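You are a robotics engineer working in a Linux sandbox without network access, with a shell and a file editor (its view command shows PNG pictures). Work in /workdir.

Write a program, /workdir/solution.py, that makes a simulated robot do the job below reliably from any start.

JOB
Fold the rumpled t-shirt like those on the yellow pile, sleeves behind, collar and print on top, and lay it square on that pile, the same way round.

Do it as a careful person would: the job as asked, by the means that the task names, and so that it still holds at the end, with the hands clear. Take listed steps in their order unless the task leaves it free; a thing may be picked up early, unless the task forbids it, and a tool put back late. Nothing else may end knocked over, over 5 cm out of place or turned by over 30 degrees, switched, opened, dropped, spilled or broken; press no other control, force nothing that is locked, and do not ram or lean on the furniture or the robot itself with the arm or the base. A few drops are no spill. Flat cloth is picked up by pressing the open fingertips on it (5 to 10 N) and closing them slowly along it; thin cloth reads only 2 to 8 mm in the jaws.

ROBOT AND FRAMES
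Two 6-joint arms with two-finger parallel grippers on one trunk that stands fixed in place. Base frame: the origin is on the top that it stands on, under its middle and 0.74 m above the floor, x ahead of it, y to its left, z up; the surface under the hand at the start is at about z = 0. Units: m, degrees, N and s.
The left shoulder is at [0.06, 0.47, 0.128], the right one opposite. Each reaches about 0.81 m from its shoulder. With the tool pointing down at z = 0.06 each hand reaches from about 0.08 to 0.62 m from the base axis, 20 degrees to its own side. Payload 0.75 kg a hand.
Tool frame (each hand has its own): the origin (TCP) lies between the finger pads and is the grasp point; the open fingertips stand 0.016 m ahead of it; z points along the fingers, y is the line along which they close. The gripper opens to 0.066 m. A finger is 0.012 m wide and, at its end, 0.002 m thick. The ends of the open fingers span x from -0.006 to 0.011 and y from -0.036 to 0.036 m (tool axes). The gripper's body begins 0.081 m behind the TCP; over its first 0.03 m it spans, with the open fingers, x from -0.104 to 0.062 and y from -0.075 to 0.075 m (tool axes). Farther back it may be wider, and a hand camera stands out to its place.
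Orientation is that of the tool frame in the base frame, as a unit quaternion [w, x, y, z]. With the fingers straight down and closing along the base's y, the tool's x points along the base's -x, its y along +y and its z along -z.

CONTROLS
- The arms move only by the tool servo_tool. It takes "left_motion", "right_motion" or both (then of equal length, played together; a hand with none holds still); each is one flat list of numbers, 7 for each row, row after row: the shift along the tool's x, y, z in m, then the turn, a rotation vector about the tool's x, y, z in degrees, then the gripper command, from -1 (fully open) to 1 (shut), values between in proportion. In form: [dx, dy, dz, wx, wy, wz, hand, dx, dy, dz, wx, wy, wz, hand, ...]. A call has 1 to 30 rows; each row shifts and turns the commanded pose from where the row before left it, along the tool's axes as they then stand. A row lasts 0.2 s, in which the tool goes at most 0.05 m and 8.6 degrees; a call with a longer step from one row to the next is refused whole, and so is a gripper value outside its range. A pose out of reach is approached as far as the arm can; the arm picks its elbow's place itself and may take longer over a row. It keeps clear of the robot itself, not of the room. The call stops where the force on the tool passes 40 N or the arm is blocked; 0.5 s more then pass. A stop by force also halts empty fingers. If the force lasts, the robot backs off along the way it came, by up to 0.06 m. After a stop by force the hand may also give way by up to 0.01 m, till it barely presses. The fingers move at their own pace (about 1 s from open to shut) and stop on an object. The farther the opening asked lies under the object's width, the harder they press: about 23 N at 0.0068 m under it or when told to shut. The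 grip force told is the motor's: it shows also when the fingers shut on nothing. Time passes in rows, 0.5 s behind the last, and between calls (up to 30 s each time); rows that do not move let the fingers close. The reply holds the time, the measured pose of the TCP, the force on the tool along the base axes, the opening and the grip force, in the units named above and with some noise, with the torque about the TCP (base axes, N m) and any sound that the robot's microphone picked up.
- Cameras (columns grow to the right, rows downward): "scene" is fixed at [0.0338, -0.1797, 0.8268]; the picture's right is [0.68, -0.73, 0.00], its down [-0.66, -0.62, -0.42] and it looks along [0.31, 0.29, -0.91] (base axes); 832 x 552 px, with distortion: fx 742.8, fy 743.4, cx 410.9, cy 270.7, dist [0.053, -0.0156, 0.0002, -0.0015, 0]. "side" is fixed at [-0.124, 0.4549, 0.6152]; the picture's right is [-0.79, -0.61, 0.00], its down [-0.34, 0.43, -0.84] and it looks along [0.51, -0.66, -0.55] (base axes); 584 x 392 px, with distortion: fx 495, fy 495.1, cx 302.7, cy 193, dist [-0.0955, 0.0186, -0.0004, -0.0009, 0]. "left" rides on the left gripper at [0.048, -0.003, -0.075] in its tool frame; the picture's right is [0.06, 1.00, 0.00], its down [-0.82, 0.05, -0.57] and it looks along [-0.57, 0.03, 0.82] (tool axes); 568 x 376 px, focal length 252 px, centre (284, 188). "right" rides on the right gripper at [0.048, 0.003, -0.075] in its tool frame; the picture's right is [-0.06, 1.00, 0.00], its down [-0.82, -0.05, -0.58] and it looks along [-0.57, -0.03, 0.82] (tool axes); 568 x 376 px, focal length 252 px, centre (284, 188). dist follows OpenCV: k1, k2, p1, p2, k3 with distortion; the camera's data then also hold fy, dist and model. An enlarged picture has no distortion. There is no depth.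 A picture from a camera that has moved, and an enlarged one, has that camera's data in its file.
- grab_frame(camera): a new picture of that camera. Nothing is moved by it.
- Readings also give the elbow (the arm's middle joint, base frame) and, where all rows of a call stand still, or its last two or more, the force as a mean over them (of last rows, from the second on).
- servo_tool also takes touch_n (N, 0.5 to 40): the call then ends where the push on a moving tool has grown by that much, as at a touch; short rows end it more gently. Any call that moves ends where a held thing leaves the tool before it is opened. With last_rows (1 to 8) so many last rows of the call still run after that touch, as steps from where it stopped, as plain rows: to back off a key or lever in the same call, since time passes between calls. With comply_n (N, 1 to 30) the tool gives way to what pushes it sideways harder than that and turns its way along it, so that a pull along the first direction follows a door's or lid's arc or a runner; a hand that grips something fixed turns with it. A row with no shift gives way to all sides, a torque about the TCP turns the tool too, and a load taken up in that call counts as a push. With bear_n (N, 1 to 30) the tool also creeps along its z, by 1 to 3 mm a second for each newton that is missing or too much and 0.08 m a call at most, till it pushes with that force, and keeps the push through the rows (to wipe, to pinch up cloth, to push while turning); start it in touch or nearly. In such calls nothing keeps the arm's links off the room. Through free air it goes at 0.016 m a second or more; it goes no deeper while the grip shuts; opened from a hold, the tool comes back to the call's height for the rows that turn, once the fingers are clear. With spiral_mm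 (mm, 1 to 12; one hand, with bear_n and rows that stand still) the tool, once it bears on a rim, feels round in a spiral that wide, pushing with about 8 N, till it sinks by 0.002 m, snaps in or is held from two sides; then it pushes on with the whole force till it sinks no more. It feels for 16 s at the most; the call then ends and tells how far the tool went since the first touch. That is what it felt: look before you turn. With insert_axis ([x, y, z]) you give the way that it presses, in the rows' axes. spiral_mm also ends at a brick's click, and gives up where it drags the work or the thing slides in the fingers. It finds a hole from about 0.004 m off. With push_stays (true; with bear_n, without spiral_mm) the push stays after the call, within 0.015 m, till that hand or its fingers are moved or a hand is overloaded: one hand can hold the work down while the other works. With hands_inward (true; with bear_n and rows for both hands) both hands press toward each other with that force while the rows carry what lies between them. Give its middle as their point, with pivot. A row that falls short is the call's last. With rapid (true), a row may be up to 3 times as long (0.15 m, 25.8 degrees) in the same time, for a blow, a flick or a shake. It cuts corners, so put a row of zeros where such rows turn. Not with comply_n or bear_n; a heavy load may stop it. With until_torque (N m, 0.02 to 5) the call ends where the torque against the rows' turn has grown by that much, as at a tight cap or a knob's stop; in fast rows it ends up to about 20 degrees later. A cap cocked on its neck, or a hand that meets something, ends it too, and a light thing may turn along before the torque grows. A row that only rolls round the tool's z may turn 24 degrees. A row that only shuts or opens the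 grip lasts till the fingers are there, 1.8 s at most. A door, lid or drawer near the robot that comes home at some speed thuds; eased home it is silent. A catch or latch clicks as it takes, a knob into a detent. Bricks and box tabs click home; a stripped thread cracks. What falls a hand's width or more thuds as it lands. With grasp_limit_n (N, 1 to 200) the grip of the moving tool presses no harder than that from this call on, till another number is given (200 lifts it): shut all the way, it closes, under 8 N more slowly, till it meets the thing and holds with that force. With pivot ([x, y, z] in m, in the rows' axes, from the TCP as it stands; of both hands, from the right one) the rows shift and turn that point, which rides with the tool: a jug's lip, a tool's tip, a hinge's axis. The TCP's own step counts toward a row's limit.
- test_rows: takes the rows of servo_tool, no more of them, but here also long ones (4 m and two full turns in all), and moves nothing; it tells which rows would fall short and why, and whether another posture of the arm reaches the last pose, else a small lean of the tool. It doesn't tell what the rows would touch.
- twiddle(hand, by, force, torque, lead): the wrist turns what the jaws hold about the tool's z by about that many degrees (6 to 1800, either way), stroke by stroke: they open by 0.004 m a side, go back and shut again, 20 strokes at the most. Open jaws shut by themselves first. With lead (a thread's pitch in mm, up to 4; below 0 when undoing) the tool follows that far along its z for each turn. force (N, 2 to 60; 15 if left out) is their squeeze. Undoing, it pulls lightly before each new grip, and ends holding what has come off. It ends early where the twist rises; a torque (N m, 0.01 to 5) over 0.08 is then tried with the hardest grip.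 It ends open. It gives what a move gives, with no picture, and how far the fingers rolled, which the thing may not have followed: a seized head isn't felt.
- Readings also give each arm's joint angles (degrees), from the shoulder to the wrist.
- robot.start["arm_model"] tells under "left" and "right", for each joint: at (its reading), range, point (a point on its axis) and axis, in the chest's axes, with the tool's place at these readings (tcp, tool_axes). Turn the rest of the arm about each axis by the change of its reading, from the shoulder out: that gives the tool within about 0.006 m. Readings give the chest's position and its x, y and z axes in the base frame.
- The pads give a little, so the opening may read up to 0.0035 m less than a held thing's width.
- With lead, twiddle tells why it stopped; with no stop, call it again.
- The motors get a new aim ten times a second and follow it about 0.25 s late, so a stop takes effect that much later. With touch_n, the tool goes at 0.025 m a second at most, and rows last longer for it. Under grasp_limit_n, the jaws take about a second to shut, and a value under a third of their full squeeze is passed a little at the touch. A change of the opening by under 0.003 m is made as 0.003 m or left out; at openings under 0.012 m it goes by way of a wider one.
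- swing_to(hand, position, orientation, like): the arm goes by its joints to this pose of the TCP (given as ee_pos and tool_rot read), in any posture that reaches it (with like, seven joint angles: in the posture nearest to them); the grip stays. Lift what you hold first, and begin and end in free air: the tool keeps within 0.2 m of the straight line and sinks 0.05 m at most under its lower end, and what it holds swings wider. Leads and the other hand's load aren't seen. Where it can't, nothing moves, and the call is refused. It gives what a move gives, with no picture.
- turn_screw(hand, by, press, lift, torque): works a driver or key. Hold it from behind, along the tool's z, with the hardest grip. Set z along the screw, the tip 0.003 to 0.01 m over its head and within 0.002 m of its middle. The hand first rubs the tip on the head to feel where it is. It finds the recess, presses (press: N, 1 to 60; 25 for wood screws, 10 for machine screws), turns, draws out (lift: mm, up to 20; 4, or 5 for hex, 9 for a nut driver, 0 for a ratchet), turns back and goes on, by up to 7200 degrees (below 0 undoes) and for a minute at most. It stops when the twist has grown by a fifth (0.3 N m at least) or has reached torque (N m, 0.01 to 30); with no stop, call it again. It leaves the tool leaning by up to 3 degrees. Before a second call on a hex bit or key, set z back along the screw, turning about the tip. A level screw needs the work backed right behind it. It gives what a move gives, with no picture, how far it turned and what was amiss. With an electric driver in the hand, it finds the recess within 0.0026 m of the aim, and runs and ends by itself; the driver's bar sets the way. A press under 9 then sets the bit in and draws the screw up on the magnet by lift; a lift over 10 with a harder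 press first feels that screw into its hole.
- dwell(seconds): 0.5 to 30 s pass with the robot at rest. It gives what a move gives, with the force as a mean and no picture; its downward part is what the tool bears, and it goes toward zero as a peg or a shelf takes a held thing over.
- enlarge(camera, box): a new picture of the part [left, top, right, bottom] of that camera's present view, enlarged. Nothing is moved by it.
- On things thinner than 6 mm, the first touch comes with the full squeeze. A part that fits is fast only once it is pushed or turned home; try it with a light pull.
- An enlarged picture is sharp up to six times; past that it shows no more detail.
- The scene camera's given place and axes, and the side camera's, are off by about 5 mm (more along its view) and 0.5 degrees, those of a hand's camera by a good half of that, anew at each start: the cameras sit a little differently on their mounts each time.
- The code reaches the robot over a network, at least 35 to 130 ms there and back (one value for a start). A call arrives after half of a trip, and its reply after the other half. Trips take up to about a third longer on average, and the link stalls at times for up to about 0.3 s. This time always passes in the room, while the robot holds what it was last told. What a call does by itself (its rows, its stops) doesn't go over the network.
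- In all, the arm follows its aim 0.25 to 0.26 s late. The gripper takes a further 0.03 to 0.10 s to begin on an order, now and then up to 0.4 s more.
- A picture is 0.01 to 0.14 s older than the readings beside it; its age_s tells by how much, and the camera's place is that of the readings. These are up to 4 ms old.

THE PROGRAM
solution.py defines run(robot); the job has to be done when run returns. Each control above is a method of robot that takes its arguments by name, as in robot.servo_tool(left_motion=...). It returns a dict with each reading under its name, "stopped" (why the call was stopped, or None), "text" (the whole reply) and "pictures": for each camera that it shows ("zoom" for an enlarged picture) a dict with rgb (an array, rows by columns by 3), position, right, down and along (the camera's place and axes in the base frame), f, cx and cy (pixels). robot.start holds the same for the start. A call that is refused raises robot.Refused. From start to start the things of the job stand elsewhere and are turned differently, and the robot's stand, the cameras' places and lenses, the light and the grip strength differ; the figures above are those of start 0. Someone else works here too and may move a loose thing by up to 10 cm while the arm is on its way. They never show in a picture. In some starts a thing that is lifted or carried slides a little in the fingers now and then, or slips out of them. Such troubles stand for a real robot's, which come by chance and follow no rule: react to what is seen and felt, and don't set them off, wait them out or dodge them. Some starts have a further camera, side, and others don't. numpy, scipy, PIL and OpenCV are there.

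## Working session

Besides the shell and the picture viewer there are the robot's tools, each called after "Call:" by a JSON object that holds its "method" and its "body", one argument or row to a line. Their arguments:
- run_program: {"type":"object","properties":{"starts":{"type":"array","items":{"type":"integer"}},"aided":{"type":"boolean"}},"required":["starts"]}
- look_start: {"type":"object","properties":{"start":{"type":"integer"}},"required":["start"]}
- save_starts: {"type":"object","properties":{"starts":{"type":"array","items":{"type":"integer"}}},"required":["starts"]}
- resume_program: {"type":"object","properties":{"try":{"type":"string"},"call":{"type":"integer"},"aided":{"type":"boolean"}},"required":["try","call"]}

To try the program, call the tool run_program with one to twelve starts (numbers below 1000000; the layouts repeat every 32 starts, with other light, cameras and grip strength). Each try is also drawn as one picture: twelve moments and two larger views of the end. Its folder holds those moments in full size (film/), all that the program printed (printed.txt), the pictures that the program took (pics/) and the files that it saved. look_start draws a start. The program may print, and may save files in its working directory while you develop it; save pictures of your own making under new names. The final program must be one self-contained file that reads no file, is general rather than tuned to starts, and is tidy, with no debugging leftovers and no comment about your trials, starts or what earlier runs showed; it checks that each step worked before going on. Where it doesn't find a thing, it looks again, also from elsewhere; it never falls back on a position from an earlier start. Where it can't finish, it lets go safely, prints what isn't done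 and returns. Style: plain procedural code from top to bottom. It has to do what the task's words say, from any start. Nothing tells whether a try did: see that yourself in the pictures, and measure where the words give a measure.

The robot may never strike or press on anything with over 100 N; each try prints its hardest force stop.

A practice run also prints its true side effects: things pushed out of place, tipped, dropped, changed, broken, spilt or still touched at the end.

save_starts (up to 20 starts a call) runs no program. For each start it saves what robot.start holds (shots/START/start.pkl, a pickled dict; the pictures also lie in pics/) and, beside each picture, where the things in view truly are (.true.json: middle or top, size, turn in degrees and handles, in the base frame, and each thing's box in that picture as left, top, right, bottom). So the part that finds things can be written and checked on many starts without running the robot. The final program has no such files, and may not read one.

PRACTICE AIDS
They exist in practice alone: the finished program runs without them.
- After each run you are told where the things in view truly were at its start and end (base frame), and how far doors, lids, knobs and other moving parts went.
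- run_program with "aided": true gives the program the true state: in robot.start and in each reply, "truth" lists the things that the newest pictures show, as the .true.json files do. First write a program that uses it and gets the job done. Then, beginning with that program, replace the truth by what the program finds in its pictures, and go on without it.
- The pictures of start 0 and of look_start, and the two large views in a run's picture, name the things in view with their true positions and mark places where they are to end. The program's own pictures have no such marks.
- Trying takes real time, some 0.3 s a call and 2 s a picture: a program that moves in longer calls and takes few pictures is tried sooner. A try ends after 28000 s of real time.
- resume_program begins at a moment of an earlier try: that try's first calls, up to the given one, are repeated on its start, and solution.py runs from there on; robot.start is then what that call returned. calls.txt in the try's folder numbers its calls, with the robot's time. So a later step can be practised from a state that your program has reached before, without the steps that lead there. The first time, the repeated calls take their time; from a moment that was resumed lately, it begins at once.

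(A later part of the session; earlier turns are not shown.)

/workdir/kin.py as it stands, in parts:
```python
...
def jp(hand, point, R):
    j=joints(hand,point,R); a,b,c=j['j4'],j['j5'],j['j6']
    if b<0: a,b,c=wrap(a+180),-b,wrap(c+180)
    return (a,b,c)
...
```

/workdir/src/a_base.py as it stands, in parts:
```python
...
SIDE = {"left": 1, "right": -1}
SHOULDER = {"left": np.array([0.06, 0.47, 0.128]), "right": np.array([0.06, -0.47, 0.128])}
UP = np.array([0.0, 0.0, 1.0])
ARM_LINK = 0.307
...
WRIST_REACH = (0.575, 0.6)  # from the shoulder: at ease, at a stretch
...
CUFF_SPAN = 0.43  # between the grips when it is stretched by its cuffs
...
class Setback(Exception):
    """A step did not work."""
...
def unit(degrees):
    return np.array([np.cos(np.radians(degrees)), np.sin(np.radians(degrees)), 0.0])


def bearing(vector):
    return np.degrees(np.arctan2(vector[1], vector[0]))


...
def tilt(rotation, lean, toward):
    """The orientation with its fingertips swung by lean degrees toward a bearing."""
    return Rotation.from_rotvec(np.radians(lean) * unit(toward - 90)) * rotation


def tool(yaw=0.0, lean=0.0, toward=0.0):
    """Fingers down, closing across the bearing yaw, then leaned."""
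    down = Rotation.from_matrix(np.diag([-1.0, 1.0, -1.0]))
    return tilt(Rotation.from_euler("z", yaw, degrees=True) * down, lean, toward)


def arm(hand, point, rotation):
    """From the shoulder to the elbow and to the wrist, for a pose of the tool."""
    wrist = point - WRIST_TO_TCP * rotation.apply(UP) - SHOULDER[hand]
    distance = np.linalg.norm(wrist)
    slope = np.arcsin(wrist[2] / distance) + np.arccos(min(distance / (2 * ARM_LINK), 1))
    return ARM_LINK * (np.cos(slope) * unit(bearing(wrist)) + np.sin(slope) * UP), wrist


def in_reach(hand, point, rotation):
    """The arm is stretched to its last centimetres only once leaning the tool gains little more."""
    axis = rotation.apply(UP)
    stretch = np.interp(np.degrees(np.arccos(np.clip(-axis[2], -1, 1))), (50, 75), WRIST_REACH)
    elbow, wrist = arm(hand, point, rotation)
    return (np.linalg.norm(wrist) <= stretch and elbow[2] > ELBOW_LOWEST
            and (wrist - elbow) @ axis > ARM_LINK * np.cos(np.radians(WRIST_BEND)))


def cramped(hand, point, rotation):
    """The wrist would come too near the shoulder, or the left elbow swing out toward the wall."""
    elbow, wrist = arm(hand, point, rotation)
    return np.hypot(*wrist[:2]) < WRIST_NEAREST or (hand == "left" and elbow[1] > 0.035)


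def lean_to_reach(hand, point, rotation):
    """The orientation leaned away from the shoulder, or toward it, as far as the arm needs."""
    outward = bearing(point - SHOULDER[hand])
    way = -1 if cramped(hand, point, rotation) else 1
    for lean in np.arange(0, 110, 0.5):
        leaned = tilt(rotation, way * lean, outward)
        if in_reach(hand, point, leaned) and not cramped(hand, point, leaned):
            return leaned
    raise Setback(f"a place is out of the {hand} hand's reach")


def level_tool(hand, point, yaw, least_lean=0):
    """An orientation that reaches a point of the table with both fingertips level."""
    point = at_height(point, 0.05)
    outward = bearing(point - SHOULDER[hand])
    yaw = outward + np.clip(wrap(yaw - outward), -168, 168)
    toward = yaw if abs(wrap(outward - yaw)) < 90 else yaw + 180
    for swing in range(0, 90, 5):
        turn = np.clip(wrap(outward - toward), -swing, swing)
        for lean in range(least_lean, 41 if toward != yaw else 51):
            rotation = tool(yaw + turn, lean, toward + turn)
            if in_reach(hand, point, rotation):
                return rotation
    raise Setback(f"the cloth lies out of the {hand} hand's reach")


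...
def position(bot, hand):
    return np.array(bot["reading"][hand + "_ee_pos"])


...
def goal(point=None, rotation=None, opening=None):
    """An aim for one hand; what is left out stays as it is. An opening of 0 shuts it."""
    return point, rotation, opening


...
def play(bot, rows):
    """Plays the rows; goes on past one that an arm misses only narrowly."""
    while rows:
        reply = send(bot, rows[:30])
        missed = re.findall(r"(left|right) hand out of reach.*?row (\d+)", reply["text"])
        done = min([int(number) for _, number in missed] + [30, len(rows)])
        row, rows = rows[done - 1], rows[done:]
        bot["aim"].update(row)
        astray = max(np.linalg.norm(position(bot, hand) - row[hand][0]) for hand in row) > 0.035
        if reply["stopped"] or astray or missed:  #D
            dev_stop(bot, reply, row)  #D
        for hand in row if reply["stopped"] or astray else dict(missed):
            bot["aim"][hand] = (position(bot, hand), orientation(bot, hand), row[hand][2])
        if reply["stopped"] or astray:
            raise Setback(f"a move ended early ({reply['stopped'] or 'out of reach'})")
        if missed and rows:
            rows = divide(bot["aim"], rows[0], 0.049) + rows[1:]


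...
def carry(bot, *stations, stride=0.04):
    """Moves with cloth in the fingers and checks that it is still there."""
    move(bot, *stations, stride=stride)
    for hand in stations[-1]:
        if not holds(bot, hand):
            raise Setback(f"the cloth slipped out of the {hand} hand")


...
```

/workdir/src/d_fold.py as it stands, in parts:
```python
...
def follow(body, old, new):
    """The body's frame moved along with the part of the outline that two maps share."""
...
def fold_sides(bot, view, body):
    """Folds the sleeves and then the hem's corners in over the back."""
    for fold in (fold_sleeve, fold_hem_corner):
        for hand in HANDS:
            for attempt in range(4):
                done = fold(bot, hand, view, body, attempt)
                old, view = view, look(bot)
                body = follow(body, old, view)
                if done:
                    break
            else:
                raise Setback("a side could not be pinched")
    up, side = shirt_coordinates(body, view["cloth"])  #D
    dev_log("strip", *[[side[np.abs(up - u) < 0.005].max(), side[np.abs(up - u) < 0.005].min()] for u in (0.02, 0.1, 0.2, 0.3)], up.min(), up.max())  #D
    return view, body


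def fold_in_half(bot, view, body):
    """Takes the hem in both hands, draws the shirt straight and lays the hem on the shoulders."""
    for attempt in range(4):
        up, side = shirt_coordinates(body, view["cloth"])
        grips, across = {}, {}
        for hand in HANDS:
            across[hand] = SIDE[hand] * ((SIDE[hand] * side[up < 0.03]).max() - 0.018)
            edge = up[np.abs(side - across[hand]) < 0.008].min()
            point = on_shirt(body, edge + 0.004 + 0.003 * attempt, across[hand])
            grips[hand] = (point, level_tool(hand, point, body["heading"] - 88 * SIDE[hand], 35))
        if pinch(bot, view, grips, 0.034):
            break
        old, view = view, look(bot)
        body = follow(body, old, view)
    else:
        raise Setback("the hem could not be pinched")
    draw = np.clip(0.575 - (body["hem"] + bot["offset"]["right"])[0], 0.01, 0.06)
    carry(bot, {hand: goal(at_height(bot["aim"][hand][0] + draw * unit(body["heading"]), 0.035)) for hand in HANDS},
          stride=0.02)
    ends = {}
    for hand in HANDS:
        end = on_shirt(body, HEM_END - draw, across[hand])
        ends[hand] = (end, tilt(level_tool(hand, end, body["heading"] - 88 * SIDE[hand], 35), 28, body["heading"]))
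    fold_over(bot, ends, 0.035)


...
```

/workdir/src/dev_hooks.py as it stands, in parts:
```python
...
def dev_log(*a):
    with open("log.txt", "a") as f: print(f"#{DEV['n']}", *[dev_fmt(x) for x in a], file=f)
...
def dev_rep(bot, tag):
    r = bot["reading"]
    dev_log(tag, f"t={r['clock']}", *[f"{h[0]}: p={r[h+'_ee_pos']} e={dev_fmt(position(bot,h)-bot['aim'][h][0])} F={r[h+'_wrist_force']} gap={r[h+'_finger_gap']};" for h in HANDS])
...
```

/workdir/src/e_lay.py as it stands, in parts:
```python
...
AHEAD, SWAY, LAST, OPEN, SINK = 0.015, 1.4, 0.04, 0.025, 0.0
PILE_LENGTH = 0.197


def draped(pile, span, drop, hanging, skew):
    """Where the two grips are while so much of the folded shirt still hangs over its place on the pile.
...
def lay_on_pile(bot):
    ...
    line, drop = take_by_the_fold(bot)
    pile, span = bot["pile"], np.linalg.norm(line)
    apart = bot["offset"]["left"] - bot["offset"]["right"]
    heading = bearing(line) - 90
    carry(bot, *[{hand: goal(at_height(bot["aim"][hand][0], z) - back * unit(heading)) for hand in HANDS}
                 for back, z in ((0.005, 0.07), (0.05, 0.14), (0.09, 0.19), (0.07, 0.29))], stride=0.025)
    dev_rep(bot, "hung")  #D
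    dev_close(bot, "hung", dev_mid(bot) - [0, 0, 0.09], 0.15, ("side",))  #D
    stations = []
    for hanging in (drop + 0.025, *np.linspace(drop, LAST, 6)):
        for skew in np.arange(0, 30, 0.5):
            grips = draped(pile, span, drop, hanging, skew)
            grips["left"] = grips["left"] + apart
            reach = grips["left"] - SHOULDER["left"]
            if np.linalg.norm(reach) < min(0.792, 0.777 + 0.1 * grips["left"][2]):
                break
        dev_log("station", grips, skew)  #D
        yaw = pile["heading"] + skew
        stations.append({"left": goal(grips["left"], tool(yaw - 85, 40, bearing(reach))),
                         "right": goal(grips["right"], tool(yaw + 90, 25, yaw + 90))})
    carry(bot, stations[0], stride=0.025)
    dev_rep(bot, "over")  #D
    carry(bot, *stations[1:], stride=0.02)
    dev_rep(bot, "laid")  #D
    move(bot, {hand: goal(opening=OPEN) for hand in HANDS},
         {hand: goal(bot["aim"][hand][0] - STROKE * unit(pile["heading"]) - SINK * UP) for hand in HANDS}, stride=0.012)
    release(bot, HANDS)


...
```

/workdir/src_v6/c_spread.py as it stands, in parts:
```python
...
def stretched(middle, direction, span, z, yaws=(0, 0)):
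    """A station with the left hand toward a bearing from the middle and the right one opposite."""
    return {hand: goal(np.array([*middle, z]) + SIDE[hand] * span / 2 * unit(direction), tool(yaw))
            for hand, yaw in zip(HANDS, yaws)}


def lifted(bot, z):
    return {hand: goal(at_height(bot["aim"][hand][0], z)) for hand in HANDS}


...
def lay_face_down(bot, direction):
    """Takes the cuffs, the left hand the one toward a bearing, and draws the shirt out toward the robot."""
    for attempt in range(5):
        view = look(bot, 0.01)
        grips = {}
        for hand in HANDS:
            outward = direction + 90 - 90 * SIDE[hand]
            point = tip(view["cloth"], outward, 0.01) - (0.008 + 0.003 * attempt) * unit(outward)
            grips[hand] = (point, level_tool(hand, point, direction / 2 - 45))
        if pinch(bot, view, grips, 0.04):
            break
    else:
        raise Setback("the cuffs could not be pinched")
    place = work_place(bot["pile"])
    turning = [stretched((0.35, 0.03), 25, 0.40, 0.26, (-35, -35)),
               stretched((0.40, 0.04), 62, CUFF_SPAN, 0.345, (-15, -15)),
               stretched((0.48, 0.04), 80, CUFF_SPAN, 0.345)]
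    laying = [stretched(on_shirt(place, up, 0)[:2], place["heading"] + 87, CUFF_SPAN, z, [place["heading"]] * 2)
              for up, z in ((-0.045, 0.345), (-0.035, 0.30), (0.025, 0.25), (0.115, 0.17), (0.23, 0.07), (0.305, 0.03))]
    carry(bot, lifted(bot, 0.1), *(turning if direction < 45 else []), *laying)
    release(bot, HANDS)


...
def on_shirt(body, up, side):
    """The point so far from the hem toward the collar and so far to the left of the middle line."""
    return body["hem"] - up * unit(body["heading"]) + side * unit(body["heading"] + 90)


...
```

View /workdir/v/a.png

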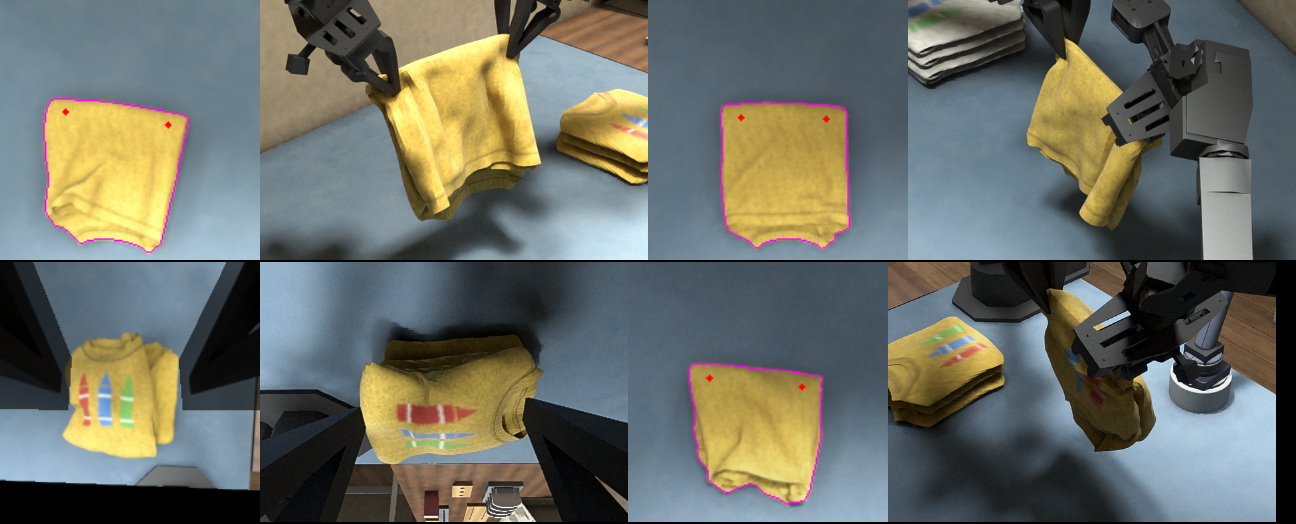

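```bash
cd /workdir && cat crop.py | head -30; ./crop.py 064 6 300; grep -h -E "strip" runs/064_start{1,4,6,22,30}/log.txt
```

```text
#!/usr/bin/env python3
# crop.py run n height [starts]: the last n looks, cropped to the work area
import sys,glob,re,cv2,numpy as np
run=sys.argv[1]; n=int(sys.argv[2]); H=int(sys.argv[3])
if run=='last': run=sorted(glob.glob('runs/*'))[-1].split('/')[1][:3]
ds=sorted([d for r in run.split(',') for d in glob.glob(f'runs/{r}_*')],key=lambda d:int(d.split('start')[1]))
if sys.argv[4:]: ds=[d for d in ds if d.split('start')[1] in sys.argv[4:]]
ims=[]
for d in ds:
    for f in sorted(glob.glob(d+'/d*look.png'))[-n:]:
        im=cv2.imread(f)[25:275,95:265]
        im=cv2.resize(im,(int(im.shape[1]*H/im.shape[0]),H),interpolation=cv2.INTER_CUBIC)
        cv2.putText(im,d.split('/')[1][:3]+'/'+d.split('start')[1]+':'+f.split('_')[-2],(2,12),0,.45,(255,255,255),1);ims.append(im)
rows=[[]]
for im in ims:
    if sum(i.shape[1] for i in rows[-1])+im.shape[1]>1900: rows.append([])
    rows[-1].append(im)
rows=[np.hstack(r) for r in rows];w=max(r.shape[1] for r in rows)
cv2.imwrite('v/a.png',np.vstack([np.pad(r,((0,2),(0,w-r.shape[1]),(0,0))) for r in rows]))
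#96 strip [0.0846 -0.0722] [0.0924 -0.0960] [0.0932 -0.0937] [0.0917 -0.0827] -0.0018 0.3880
#107 strip [0.0896 -0.0849] [0.0892 -0.0915] [0.0835 -0.0928] [0.0718 -0.0866] -0.0113 0.3779
#97 strip [0.0921 -0.0847] [0.0946 -0.0839] [0.0923 -0.0784] [0.0960 -0.0707] -0.0029 0.3872
#93 strip [0.0962 -0.0646] [0.0970 -0.0882] [0.0927 -0.0904] [0.0902 -0.0874] -0.0037 0.3859
#94 strip [0.0779 -0.0861] [0.0922 -0.0878] [0.0883 -0.0879] [0.0782 -0.0880] -0.0077 0.3808
```

View /workdir/v/a.png

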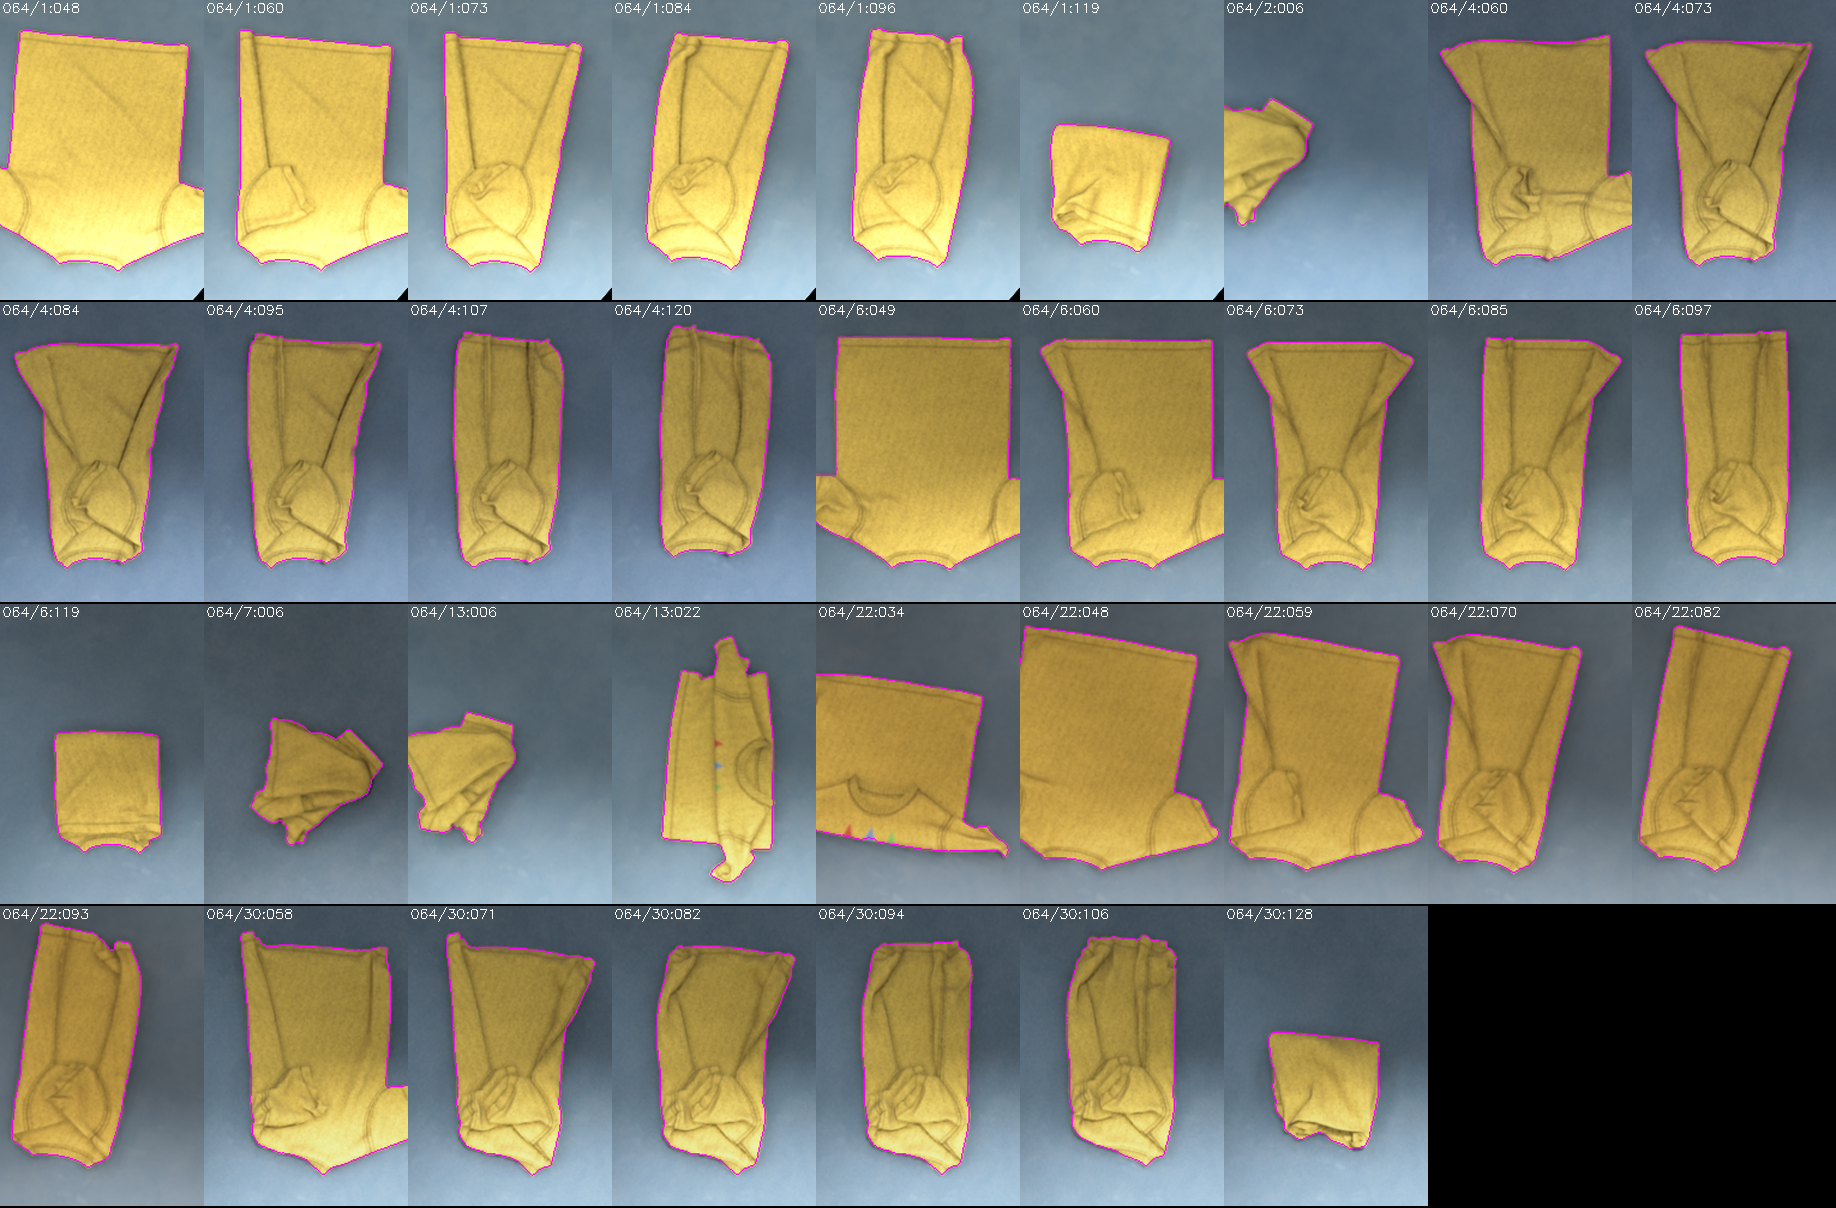

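```bash
cd /workdir && python3 - <<'E'
s=open('src/a_base.py').read()
s=s.replace("(50, 75), WRIST_REACH","(48, 62), WRIST_REACH")
old=s[s.index("def lean_to_reach"):s.index("def level_tool")]
new='''def straight_wrist(hand, point, rotation):
    """The tool would lie in line with the forearm or above it, where the wrist cannot follow."""
    elbow, wrist = arm(hand, point, rotation)
    aside = unit(bearing(wrist) + 90)
    down, out = rotation.apply(UP) @ np.array([np.cross(aside, wrist - elbow) / ARM_LINK, aside]).T
    return down < 0.15 - 2 * max(abs(out) - 0.2, 0)


def lean_to_reach(hand, point, rotation):
    """The orientation leaned away from the shoulder, or toward it, as far as the arm needs."""
    outward = bearing(point - SHOULDER[hand])
    way = -1 if cramped(hand, point, rotation) or straight_wrist(hand, point, rotation) else 1
    for lean in (*np.arange(0, 110, 0.5), *np.arange(0, -60, -0.5)):
        leaned = tilt(rotation, way * lean, outward)
        if in_reach(hand, point, leaned) and not (cramped(hand, point, leaned) or straight_wrist(hand, point, leaned)):
            return leaned
    raise Setback(f"a place is out of the {hand} hand's reach")


'''
s=s.replace(old,new)
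s=s.replace('''        astray = max(np.linalg.norm(position(bot, hand) - row[hand][0]) for hand in row) > 0.035
''','''        astray = any(np.linalg.norm(position(bot, hand) - row[hand][0]) > 0.045 for hand, _ in missed)
''')
open('src/a_base.py','w').write(s)

s=open('src/c_spread.py').read()
s=s.replace('''               stretched((0.40, 0.04), 62, CUFF_SPAN, 0.345, (-15, -15)),
               stretched((0.48, 0.04), 80, CUFF_SPAN, 0.345)]
    laying = [stretched(on_shirt(place, up, 0)[:2], place["heading"] + 87, CUFF_SPAN, z, [place["heading"]] * 2)''','''               stretched((0.40, 0.04), 62, 0.41, 0.345, (-15, -15))]
    carry(bot, lifted(bot, 0.1), *(turning if direction < 45 else []), stretched((0.48, 0.04), 80, CUFF_SPAN, 0.345))
    span = np.linalg.norm(position(bot, "left") - position(bot, "right"))
    dev_rep(bot, f"span {span:.3f}")  #D
    span = CUFF_SPAN if span > CUFF_SPAN - 0.012 else span  # taut cloth holds the hands back
    laying = [stretched(on_shirt(place, up, 0)[:2], place["heading"] + 87, span, z, [place["heading"]] * 2)''')
s=s.replace('''    carry(bot, lifted(bot, 0.1), *(turning if direction < 45 else []), *laying)
''','''    carry(bot, *laying)
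''')
open('src/c_spread.py','w').write(s)

s=open('src/d_fold.py').read()
s=s.replace("for fold in (fold_sleeve, fold_hem_corner):","for fold in (fold_hem_corner, fold_sleeve):")
s=s.replace('''        ends[hand] = (end, tilt(level_tool(hand, end, body["heading"] - 88 * SIDE[hand], 35), 28, body["heading"]))''','''        lean = {"left": 20, "right": 42}[hand]  # the left forearm stands steeper here
        ends[hand] = (end, tilt(level_tool(hand, end, body["heading"] - 88 * SIDE[hand], lean), 28, body["heading"]))''')
open('src/d_fold.py','w').write(s)
E
./mk.sh exp9.txt; python3 - <<'E'
from kin import *
for z in (0.08,0.09,0.1,0.12,0.15,0.2,0.26):
    best=None
    for y in np.arange(-0.24,-0.33,-0.001):
        p=np.array([0.24,y,z])
        try: R=lean_to_reach('left',p,tool(-85,40,bearing(p-SHOULDER['left']))); best=(round(np.linalg.norm(p-SHOULDER['left']),4),jp('left',p,R))
        except Setback: break
    print(z,best)
for hand,y,l in (('left',0.1,20),('left',0.17,20),('right',-0.03,42),('right',0.045,42)):
  for x in (0.2,0.26):
    p=np.array([x,y,0.035]);R=tilt(level_tool(hand,p,-5-88*SIDE[hand],l),28,-5);print(hand,p,jp(hand,p,R),jp(hand,p,lean_to_reach(hand,p,R)))
E
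```

```text
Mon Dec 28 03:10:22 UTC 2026
0.08 (np.float64(0.7893), (0, 9, -8))
0.09 (np.float64(0.7888), (0, 10, -8))
0.1 (np.float64(0.7893), (0, 9, -8))
0.12 (np.float64(0.7889), (0, 9, -8))
0.15 (np.float64(0.7891), (0, 9, -8))
0.2 (np.float64(0.7892), (0, 9, -8))
0.26 (np.float64(0.7892), (0, 9, -8))
left [0.2   0.1   0.035] (55, 25, 28) (55, 25, 28)
left [0.26  0.1   0.035] (49, 19, 14) (49, 19, 14)
left [0.2   0.17  0.035] (61, 21, 32) (61, 21, 32)
left [0.26  0.17  0.035] (54, 14, 15) (52, 15, 12)
right [ 0.2   -0.03   0.035] (-116, 20, -96) (-98, 18, -77)
right [ 0.26  -0.03   0.035] (-132, 14, -104) (-47, 13, -17)
right [0.2   0.045 0.035] (-95, 20, -75) (-95, 20, -75)
right [0.26  0.045 0.035] (-98, 13, -72) (-64, 14, -38)
```

```bash
cd /workdir && python3 - <<'E'
s=open('src/d_fold.py').read()
s=s.replace('{"left": 20, "right": 42}','{"left": 24, "right": 30}')
open('src/d_fold.py','w').write(s)
s=open('src/e_lay.py').read()
old=s[s.index("    stations = []\n"):s.index("    carry(bot, stations[0]")]
new='''    last = draped(pile, span, drop, LAST, 0)["left"] + apart
    short = max(np.linalg.norm(last - SHOULDER["left"]) - FULL_REACH, 0) * 1.05 * unit(90)
    stations = []
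    for hanging in (drop + 0.025, *np.linspace(drop, LAST, 6)):
        for skew in np.arange(0, 30, 0.5):
            grips = {hand: point + short for hand, point in draped(pile, span, drop, hanging, skew).items()}
            grips["left"] += apart
            reach = grips["left"] - SHOULDER["left"]
            if np.linalg.norm(reach) < FULL_REACH:
                break
        dev_log("station", grips, skew, short)  #D
        yaw = pile["heading"] + skew
        stations.append({"left": goal(grips["left"], tool(yaw - 85, 40, bearing(reach))),
                         "right": goal(grips["right"], tool(yaw + 90, 25, yaw + 90))})
'''
s=s.replace(old,new).replace("PILE_LENGTH = 0.197","PILE_LENGTH = 0.197\nFULL_REACH = 0.787")
open('src/e_lay.py','w').write(s)
E
./mk.sh exp9.txt
```

```text
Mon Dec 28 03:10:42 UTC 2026
```

Call:
{"method": "run_program", "body": {
  "starts": [1,2,4,6,7,13,22,30],
  "aided": true
}}

```text
start 1: the program ran to its end; ended at 176 s after 120 calls; force stops 0; side effects: gift tee is still touched; picture: runs/065_start1/film.png
truly, at the start (base frame, m): yellow t-shirt middle [0.313, 0.096, 0.023], its own corners (two of the hem, then the upper outer ends) [[0.404, 0.09, 0.002], [0.353, 0.166, 0.015], [0.285, 0.197, 0.011], [0.318, -0.011, 0.001]], the middle of its top edge [0.22, 0.159, 0.015], 24% lying open; folded yellow t-shirt middle [0.303, -0.315, 0.051], turned -90.0 degrees; folded yellow t-shirt middle [0.303, -0.321, 0.03], turned -89.0 degrees; folded white t-shirt middle [0.323, 0.507, 0.071], turned -91.0 degrees; folded yellow t-shirt middle [0.308, -0.316, 0.01], turned -91.0 degrees; folded white t-shirt middle [0.324, 0.504, 0.05], turned -90.0 degrees; folded white t-shirt middle [0.322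, 0.499, 0.03], turned -89.0 degrees; folded white t-shirt middle [0.328, 0.505, 0.01], turned -91.0 degrees
truly, at the end (base frame, m): yellow t-shirt middle [0.357, 0.058, 0.025], its own corners (two of the hem, then the upper outer ends) [[0.404, 0.1, 0.169], [0.39, -0.013, 0.027], [0.329, 0.071, 0.027], [0.314, 0.033, 0.013]], the middle of its top edge [0.211, 0.058, 0.002], 38% lying open; folded yellow t-shirt middle [0.303, -0.315, 0.051], turned -90.0 degrees; folded yellow t-shirt middle [0.303, -0.321, 0.03], turned -89.0 degrees; folded yellow t-shirt middle [0.308, -0.316, 0.01], turned -91.0 degrees; folded white t-shirt middle [0.323, 0.507, 0.071], turned -91.0 degrees; folded white t-shirt middle [0.324, 0.504, 0.05], turned -90.0 degrees; folded white t-shirt middle [0.322, 0.499, 0.03], turned -89.0 degrees; folded white t-shirt middle [0.328, 0.505, 0.01], turned -91.0 degrees
Setback('a move ended early (stopped in row 11 (right hand): the held thing left the tool; the commanded pose is now the measured one)') fold_in_half

start 2: the program ran to its end; ended at 266 s after 165 calls; force stops 0; side effects: none; picture: runs/065_start2/film.png
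truly, at the start (base frame, m): yellow t-shirt middle [0.337, 0.16, 0.023], its own corners (two of the hem, then the upper outer ends) [[0.423, 0.192, 0.002], [0.345, 0.24, 0.015], [0.27, 0.24, 0.011], [0.386, 0.064, 0.001]], the middle of its top edge [0.226, 0.179, 0.015], 24% lying open; folded white t-shirt middle [0.323, 0.557, 0.071], turned -91.0 degrees; caddy cross wall middle [0.455, -0.663, 0.037], turned 0.0 degrees; folded white t-shirt middle [0.324, 0.554, 0.05], turned -90.0 degrees; folded yellow t-shirt middle [0.303, -0.265, 0.051], turned -90.0 degrees; folded white t-shirt middle [0.322, 0.549, 0.03], turned -89.0 degrees; folded yellow t-shirt middle [0.303, -0.271, 0.03], turned -89.0 degrees; caddy cross wall middle [0.455, -0.701, 0.037], turned 0.0 degrees; folded yellow t-shirt middle [0.308, -0.266, 0.01], turned -91.0 degrees; marker plate middle [0.335, -0.69, 0.008], turned -90.0 degrees; folded white t-shirt middle [0.328, 0.555, 0.01], turned -91.0 degrees; cross wall holder middle [0.455, -0.72, 0.008], turned -90.0 degrees; pink memo block middle [0.245, -0.73, 0.039], turned -90.0 degrees
truly, at the end (base frame, m): yellow t-shirt middle [0.291, -0.269, 0.077], its own corners (two of the hem, then the upper outer ends) [[0.353, -0.174, 0.062], [0.345, -0.328, 0.065], [0.312, -0.242, 0.068], [0.302, -0.28, 0.08]], the middle of its top edge [0.384, -0.275, 0.063], 27% lying open; folded white t-shirt middle [0.323, 0.557, 0.071], turned -91.0 degrees; folded white t-shirt middle [0.324, 0.554, 0.05], turned -90.0 degrees; folded yellow t-shirt middle [0.303, -0.265, 0.051], turned -90.0 degrees; folded white t-shirt middle [0.322, 0.549, 0.03], turned -89.0 degrees; folded yellow t-shirt middle [0.303, -0.271, 0.03], turned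 -89.0 degrees; folded white t-shirt middle [0.328, 0.555, 0.01], turned -91.0 degrees; folded yellow t-shirt middle [0.308, -0.266, 0.01], turned -91.0 degrees; caddy cross wall middle [0.455, -0.663, 0.037], turned 0.0 degrees; marker plate middle [0.335, -0.69, 0.008], turned -90.0 degrees; caddy cross wall middle [0.455, -0.701, 0.037], turned 0.0 degrees; pink memo block middle [0.245, -0.73, 0.039], turned -90.0 degrees; cross wall holder middle [0.455, -0.72, 0.008], turned -90.0 degrees

start 4: the program ran to its end; ended at 242 s after 150 calls; force stops 0; side effects: none; picture: runs/065_start4/film.png
truly, at the start (base frame, m): yellow t-shirt middle [0.261, 0.073, 0.023], its own corners (two of the hem, then the upper outer ends) [[0.343, 0.111, 0.002], [0.262, 0.153, 0.015], [0.187, 0.146, 0.011], [0.317, -0.019, 0.001]], the middle of its top edge [0.149, 0.082, 0.015], 24% lying open; folded white t-shirt middle [0.323, 0.507, 0.071], turned -91.0 degrees; folded white t-shirt middle [0.324, 0.504, 0.05], turned -90.0 degrees; folded white t-shirt middle [0.322, 0.499, 0.03], turned -89.0 degrees; folded white t-shirt middle [0.328, 0.505, 0.01], turned -91.0 degrees; folded yellow t-shirt middle [0.303, -0.315, 0.051], turned -90.0 degrees; folded yellow t-shirt middle [0.303, -0.321, 0.03], turned -89.0 degrees; folded yellow t-shirt middle [0.308, -0.316, 0.01], turned -91.0 degrees
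truly, at the end (base frame, m): yellow t-shirt middle [0.303, -0.319, 0.078], its own corners (two of the hem, then the upper outer ends) [[0.354, -0.249, 0.066], [0.367, -0.375, 0.068], [0.306, -0.301, 0.072], [0.335, -0.315, 0.089]], the middle of its top edge [0.406, -0.315, 0.044], 27% lying open; folded white t-shirt middle [0.323, 0.507, 0.071], turned -91.0 degrees; folded white t-shirt middle [0.324, 0.504, 0.05], turned -90.0 degrees; folded yellow t-shirt middle [0.299, -0.31, 0.051], turned -89.0 degrees; folded white t-shirt middle [0.322, 0.499, 0.03], turned -89.0 degrees; folded yellow t-shirt middle [0.299, -0.317, 0.03], turned -88.0 degrees; folded white t-shirt middle [0.328, 0.505, 0.01], turned -91.0 degrees; folded yellow t-shirt middle [0.305, -0.312, 0.01], turned -91.0 degrees; caddy cross wall middle [0.455, -0.713, 0.037], turned 0.0 degrees; marker plate middle [0.335, -0.74, 0.008], turned -90.0 degrees; caddy cross wall middle [0.455, -0.751, 0.037], turned 0.0 degrees; pink memo block middle [0.245, -0.78, 0.039], turned -90.0 degrees; cross wall holder middle [0.455, -0.77, 0.008], turned -90.0 degrees

start 6: the program ran to its end; ended at 158 s after 109 calls; force stops 0; side effects: gift tee is still touched; picture: runs/065_start6/film.png
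truly, at the start (base frame, m): yellow t-shirt middle [0.313, 0.099, 0.023], its own corners (two of the hem, then the upper outer ends) [[0.398, 0.133, 0.002], [0.319, 0.18, 0.015], [0.244, 0.177, 0.011], [0.364, 0.005, 0.001]], the middle of its top edge [0.202, 0.115, 0.015], 24% lying open; folded white t-shirt middle [0.323, 0.457, 0.071], turned -91.0 degrees; folded white t-shirt middle [0.324, 0.454, 0.05], turned -90.0 degrees; folded yellow t-shirt middle [0.303, -0.365, 0.051], turned -90.0 degrees; folded white t-shirt middle [0.322, 0.449, 0.03], turned -89.0 degrees; folded yellow t-shirt middle [0.303, -0.371, 0.03], turned -89.0 degrees; folded yellow t-shirt middle [0.308, -0.366, 0.01], turned -91.0 degrees; folded white t-shirt middle [0.328, 0.455, 0.01], turned -91.0 degrees
truly, at the end (base frame, m): yellow t-shirt middle [0.385, 0.046, 0.008], its own corners (two of the hem, then the upper outer ends) [[0.581, 0.088, 0.027], [0.567, 0.009, 0.02], [0.309, 0.061, 0.021], [0.329, 0.028, 0.015]], the middle of its top edge [0.208, 0.045, 0.002], 58% lying open; folded white t-shirt middle [0.322, 0.449, 0.03], turned -89.0 degrees; folded white t-shirt middle [0.328, 0.455, 0.01], turned -91.0 degrees; folded white t-shirt middle [0.324, 0.454, 0.05], turned -90.0 degrees; folded white t-shirt middle [0.323, 0.457, 0.071], turned -91.0 degrees; folded yellow t-shirt middle [0.308, -0.366, 0.01], turned -91.0 degrees; folded yellow t-shirt middle [0.303, -0.365, 0.051], turned -90.0 degrees; folded yellow t-shirt middle [0.303, -0.371, 0.03], turned -89.0 degrees
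Setback('a move ended early (stopped in row 2 (right hand): the held thing left the tool; the commanded pose is now the measured one)') fold_in_half

start 7: the program ran to its end; ended at 207 s after 138 calls; force stops 0; side effects: none; picture: runs/065_start7/film.png
truly, at the start (base frame, m): yellow t-shirt middle [0.313, 0.035, 0.023], its own corners (two of the hem, then the upper outer ends) [[0.403, 0.046, 0.002], [0.339, 0.111, 0.015], [0.266, 0.128, 0.011], [0.338, -0.07, 0.001]], the middle of its top edge [0.21, 0.079, 0.015], 24% lying open; folded white t-shirt middle [0.273, 0.507, 0.071], turned -91.0 degrees; folded yellow t-shirt middle [0.253, -0.315, 0.051], turned -90.0 degrees; folded white t-shirt middle [0.274, 0.504, 0.05], turned -90.0 degrees; folded yellow t-shirt middle [0.253, -0.321, 0.03], turned -89.0 degrees; folded white t-shirt middle [0.272, 0.499, 0.03], turned -89.0 degrees; folded yellow t-shirt middle [0.258, -0.316, 0.01], turned -91.0 degrees; caddy cross wall middle [0.405, -0.713, 0.037], turned 0.0 degrees; folded white t-shirt middle [0.278, 0.505, 0.01], turned -91.0 degrees; caddy cross wall middle [0.405, -0.751, 0.037], turned 0.0 degrees; marker plate middle [0.285, -0.74, 0.008], turned -90.0 degrees; cross wall holder middle [0.405, -0.77, 0.008], turned -90.0 degrees; pink memo block middle [0.195, -0.78, 0.039], turned -90.0 degrees
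truly, at the end (base frame, m): yellow t-shirt middle [0.231, -0.309, 0.076], its own corners (two of the hem, then the upper outer ends) [[0.3, -0.268, 0.075], [0.305, -0.347, 0.072], [0.232, -0.317, 0.089], [0.246, -0.309, 0.094]], the middle of its top edge [0.338, -0.315, 0.065], 29% lying open; folded white t-shirt middle [0.273, 0.507, 0.071], turned -91.0 degrees; folded white t-shirt middle [0.274, 0.504, 0.05], turned -90.0 degrees; folded white t-shirt middle [0.272, 0.499, 0.03], turned -89.0 degrees; folded yellow t-shirt middle [0.253, -0.315, 0.051], turned -90.0 degrees; folded yellow t-shirt middle [0.253, -0.321, 0.03], turned -89.0 degrees; folded white t-shirt middle [0.278, 0.505, 0.01], turned -91.0 degrees; folded yellow t-shirt middle [0.258, -0.316, 0.01], turned -91.0 degrees; caddy cross wall middle [0.405, -0.713, 0.037], turned 0.0 degrees; caddy cross wall middle [0.405, -0.751, 0.037], turned 0.0 degrees; marker plate middle [0.285, -0.74, 0.008], turned -90.0 degrees; cross wall holder middle [0.405, -0.77, 0.008], turned -90.0 degrees; pink memo block middle [0.195, -0.78, 0.039], turned -90.0 degrees

start 13: the program ran to its end; ended at 225 s after 156 calls; force stops 0; side effects: none; picture: runs/065_start13/film.png
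truly, at the start (base frame, m): yellow t-shirt middle [0.321, 0.117, 0.023], its own corners (two of the hem, then the upper outer ends) [[0.394, 0.172, 0.002], [0.306, 0.197, 0.015], [0.234, 0.175, 0.011], [0.394, 0.039, 0.001]], the middle of its top edge [0.209, 0.105, 0.015], 24% lying open; folded white t-shirt middle [0.323, 0.507, 0.071], turned -91.0 degrees; folded white t-shirt middle [0.323, 0.504, 0.05], turned -90.0 degrees; folded white t-shirt middle [0.322, 0.499, 0.03], turned -89.0 degrees; folded yellow t-shirt middle [0.303, -0.315, 0.051], turned -90.0 degrees; folded white t-shirt middle [0.327, 0.506, 0.01], turned -91.0 degrees; folded yellow t-shirt middle [0.303, -0.321, 0.03], turned -89.0 degrees; folded yellow t-shirt middle [0.308, -0.315, 0.01], turned -91.0 degrees
truly, at the end (base frame, m): yellow t-shirt middle [0.299, -0.334, 0.073], its own corners (two of the hem, then the upper outer ends) [[0.399, -0.262, 0.065], [0.36, -0.393, 0.063], [0.309, -0.321, 0.066], [0.279, -0.351, 0.076]], the middle of its top edge [0.409, -0.343, 0.054], 30% lying open; folded white t-shirt middle [0.323, 0.507, 0.071], turned -91.0 degrees; folded white t-shirt middle [0.323, 0.504, 0.05], turned -90.0 degrees; folded yellow t-shirt middle [0.301, -0.313, 0.051], turned -90.0 degrees; folded white t-shirt middle [0.322, 0.499, 0.03], turned -89.0 degrees; folded yellow t-shirt middle [0.302, -0.32, 0.03], turned -89.0 degrees; folded white t-shirt middle [0.327, 0.506, 0.01], turned -91.0 degrees; folded yellow t-shirt middle [0.308, -0.315, 0.01], turned -91.0 degrees; caddy cross wall middle [0.455, -0.713, 0.037], turned 0.0 degrees; marker plate middle [0.335, -0.74, 0.008], turned -90.0 degrees; caddy cross wall middle [0.455, -0.751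, 0.037], turned 0.0 degrees

start 22: the program ran to its end; ended at 236 s after 143 calls; force stops 0; side effects: none; picture: runs/065_start22/film.png
truly, at the start (base frame, m): yellow t-shirt middle [0.291, 0.158, 0.023], its own corners (two of the hem, then the upper outer ends) [[0.364, 0.212, 0.002], [0.276, 0.238, 0.015], [0.204, 0.217, 0.011], [0.364, 0.079, 0.001]], the middle of its top edge [0.179, 0.146, 0.015], 24% lying open; caddy cross wall middle [0.405, -0.663, 0.037], turned 0.0 degrees; caddy cross wall middle [0.405, -0.701, 0.037], turned 0.0 degrees; folded yellow t-shirt middle [0.253, -0.265, 0.051], turned -90.0 degrees; folded yellow t-shirt middle [0.253, -0.271, 0.03], turned -89.0 degrees; folded yellow t-shirt middle [0.258, -0.266, 0.01], turned -91.0 degrees; marker plate middle [0.285, -0.69, 0.008], turned -90.0 degrees; cross wall holder middle [0.405, -0.72, 0.008], turned -90.0 degrees; folded white t-shirt middle [0.273, 0.557, 0.071], turned -91.0 degrees; folded white t-shirt middle [0.274, 0.554, 0.05], turned -90.0 degrees; folded white t-shirt middle [0.272, 0.549, 0.03], turned -89.0 degrees; folded white t-shirt middle [0.278, 0.555, 0.01], turned -91.0 degrees
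truly, at the end (base frame, m): yellow t-shirt middle [0.235, -0.272, 0.076], its own corners (two of the hem, then the upper outer ends) [[0.322, -0.223, 0.08], [0.267, -0.349, 0.068], [0.228, -0.264, 0.081], [0.249, -0.288, 0.079]], the middle of its top edge [0.35, -0.281, 0.062], 30% lying open; folded white t-shirt middle [0.273, 0.557, 0.071], turned -91.0 degrees; folded white t-shirt middle [0.274, 0.554, 0.05], turned -90.0 degrees; folded white t-shirt middle [0.272, 0.549, 0.03], turned -89.0 degrees; folded yellow t-shirt middle [0.253, -0.265, 0.051], turned -90.0 degrees; folded yellow t-shirt middle [0.253, -0.271, 0.03], turned -89.0 degrees; folded white t-shirt middle [0.278, 0.555, 0.01], turned -91.0 degrees; folded yellow t-shirt middle [0.258, -0.266, 0.01], turned -91.0 degrees; caddy cross wall middle [0.405, -0.663, 0.037], turned 0.0 degrees; caddy cross wall middle [0.405, -0.701, 0.037], turned 0.0 degrees; marker plate middle [0.285, -0.69, 0.008], turned -90.0 degrees; cross wall holder middle [0.405, -0.72, 0.008], turned -90.0 degrees; pink memo block middle [0.195, -0.73, 0.039], turned -90.0 degrees

start 30: the program ran to its end; ended at 247 s after 154 calls; force stops 0; side effects: none; picture: runs/065_start30/film.png
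truly, at the start (base frame, m): yellow t-shirt middle [0.333, 0.052, 0.023], its own corners (two of the hem, then the upper outer ends) [[0.423, 0.056, 0.002], [0.365, 0.126, 0.015], [0.293, 0.149, 0.011], [0.349, -0.054, 0.001]], the middle of its top edge [0.233, 0.104, 0.015], 24% lying open; folded yellow t-shirt middle [0.303, -0.315, 0.051], turned -90.0 degrees; folded yellow t-shirt middle [0.303, -0.321, 0.03], turned -89.0 degrees; folded white t-shirt middle [0.323, 0.507, 0.071], turned -91.0 degrees; folded yellow t-shirt middle [0.308, -0.316, 0.01], turned -91.0 degrees; folded white t-shirt middle [0.324, 0.504, 0.05], turned -90.0 degrees; folded white t-shirt middle [0.322, 0.499, 0.03], turned -89.0 degrees; folded white t-shirt middle [0.328, 0.505, 0.01], turned -91.0 degrees
truly, at the end (base frame, m): yellow t-shirt middle [0.249, -0.31, 0.075], its own corners (two of the hem, then the upper outer ends) [[0.326, -0.286, 0.067], [0.318, -0.385, 0.066], [0.26, -0.287, 0.08], [0.275, -0.33, 0.078]], the middle of its top edge [0.356, -0.309, 0.063], 29% lying open; folded white t-shirt middle [0.323, 0.507, 0.071], turned -91.0 degrees; folded white t-shirt middle [0.324, 0.504, 0.05], turned -90.0 degrees; folded yellow t-shirt middle [0.303, -0.315, 0.051], turned -90.0 degrees; folded white t-shirt middle [0.322, 0.499, 0.03], turned -89.0 degrees; folded yellow t-shirt middle [0.303, -0.321, 0.03], turned -89.0 degrees; folded white t-shirt middle [0.328, 0.505, 0.01], turned -91.0 degrees; folded yellow t-shirt middle [0.308, -0.316, 0.01], turned -91.0 degrees; caddy cross wall middle [0.455, -0.713, 0.037], turned 0.0 degrees; marker plate middle [0.335, -0.74, 0.008], turned -90.0 degrees; caddy cross wall middle [0.455, -0.751,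 0.037], turned 0.0 degrees; pink memo block middle [0.245, -0.78, 0.039], turned -90.0 degrees; cross wall holder middle [0.455, -0.77, 0.008], turned -90.0 degrees
```

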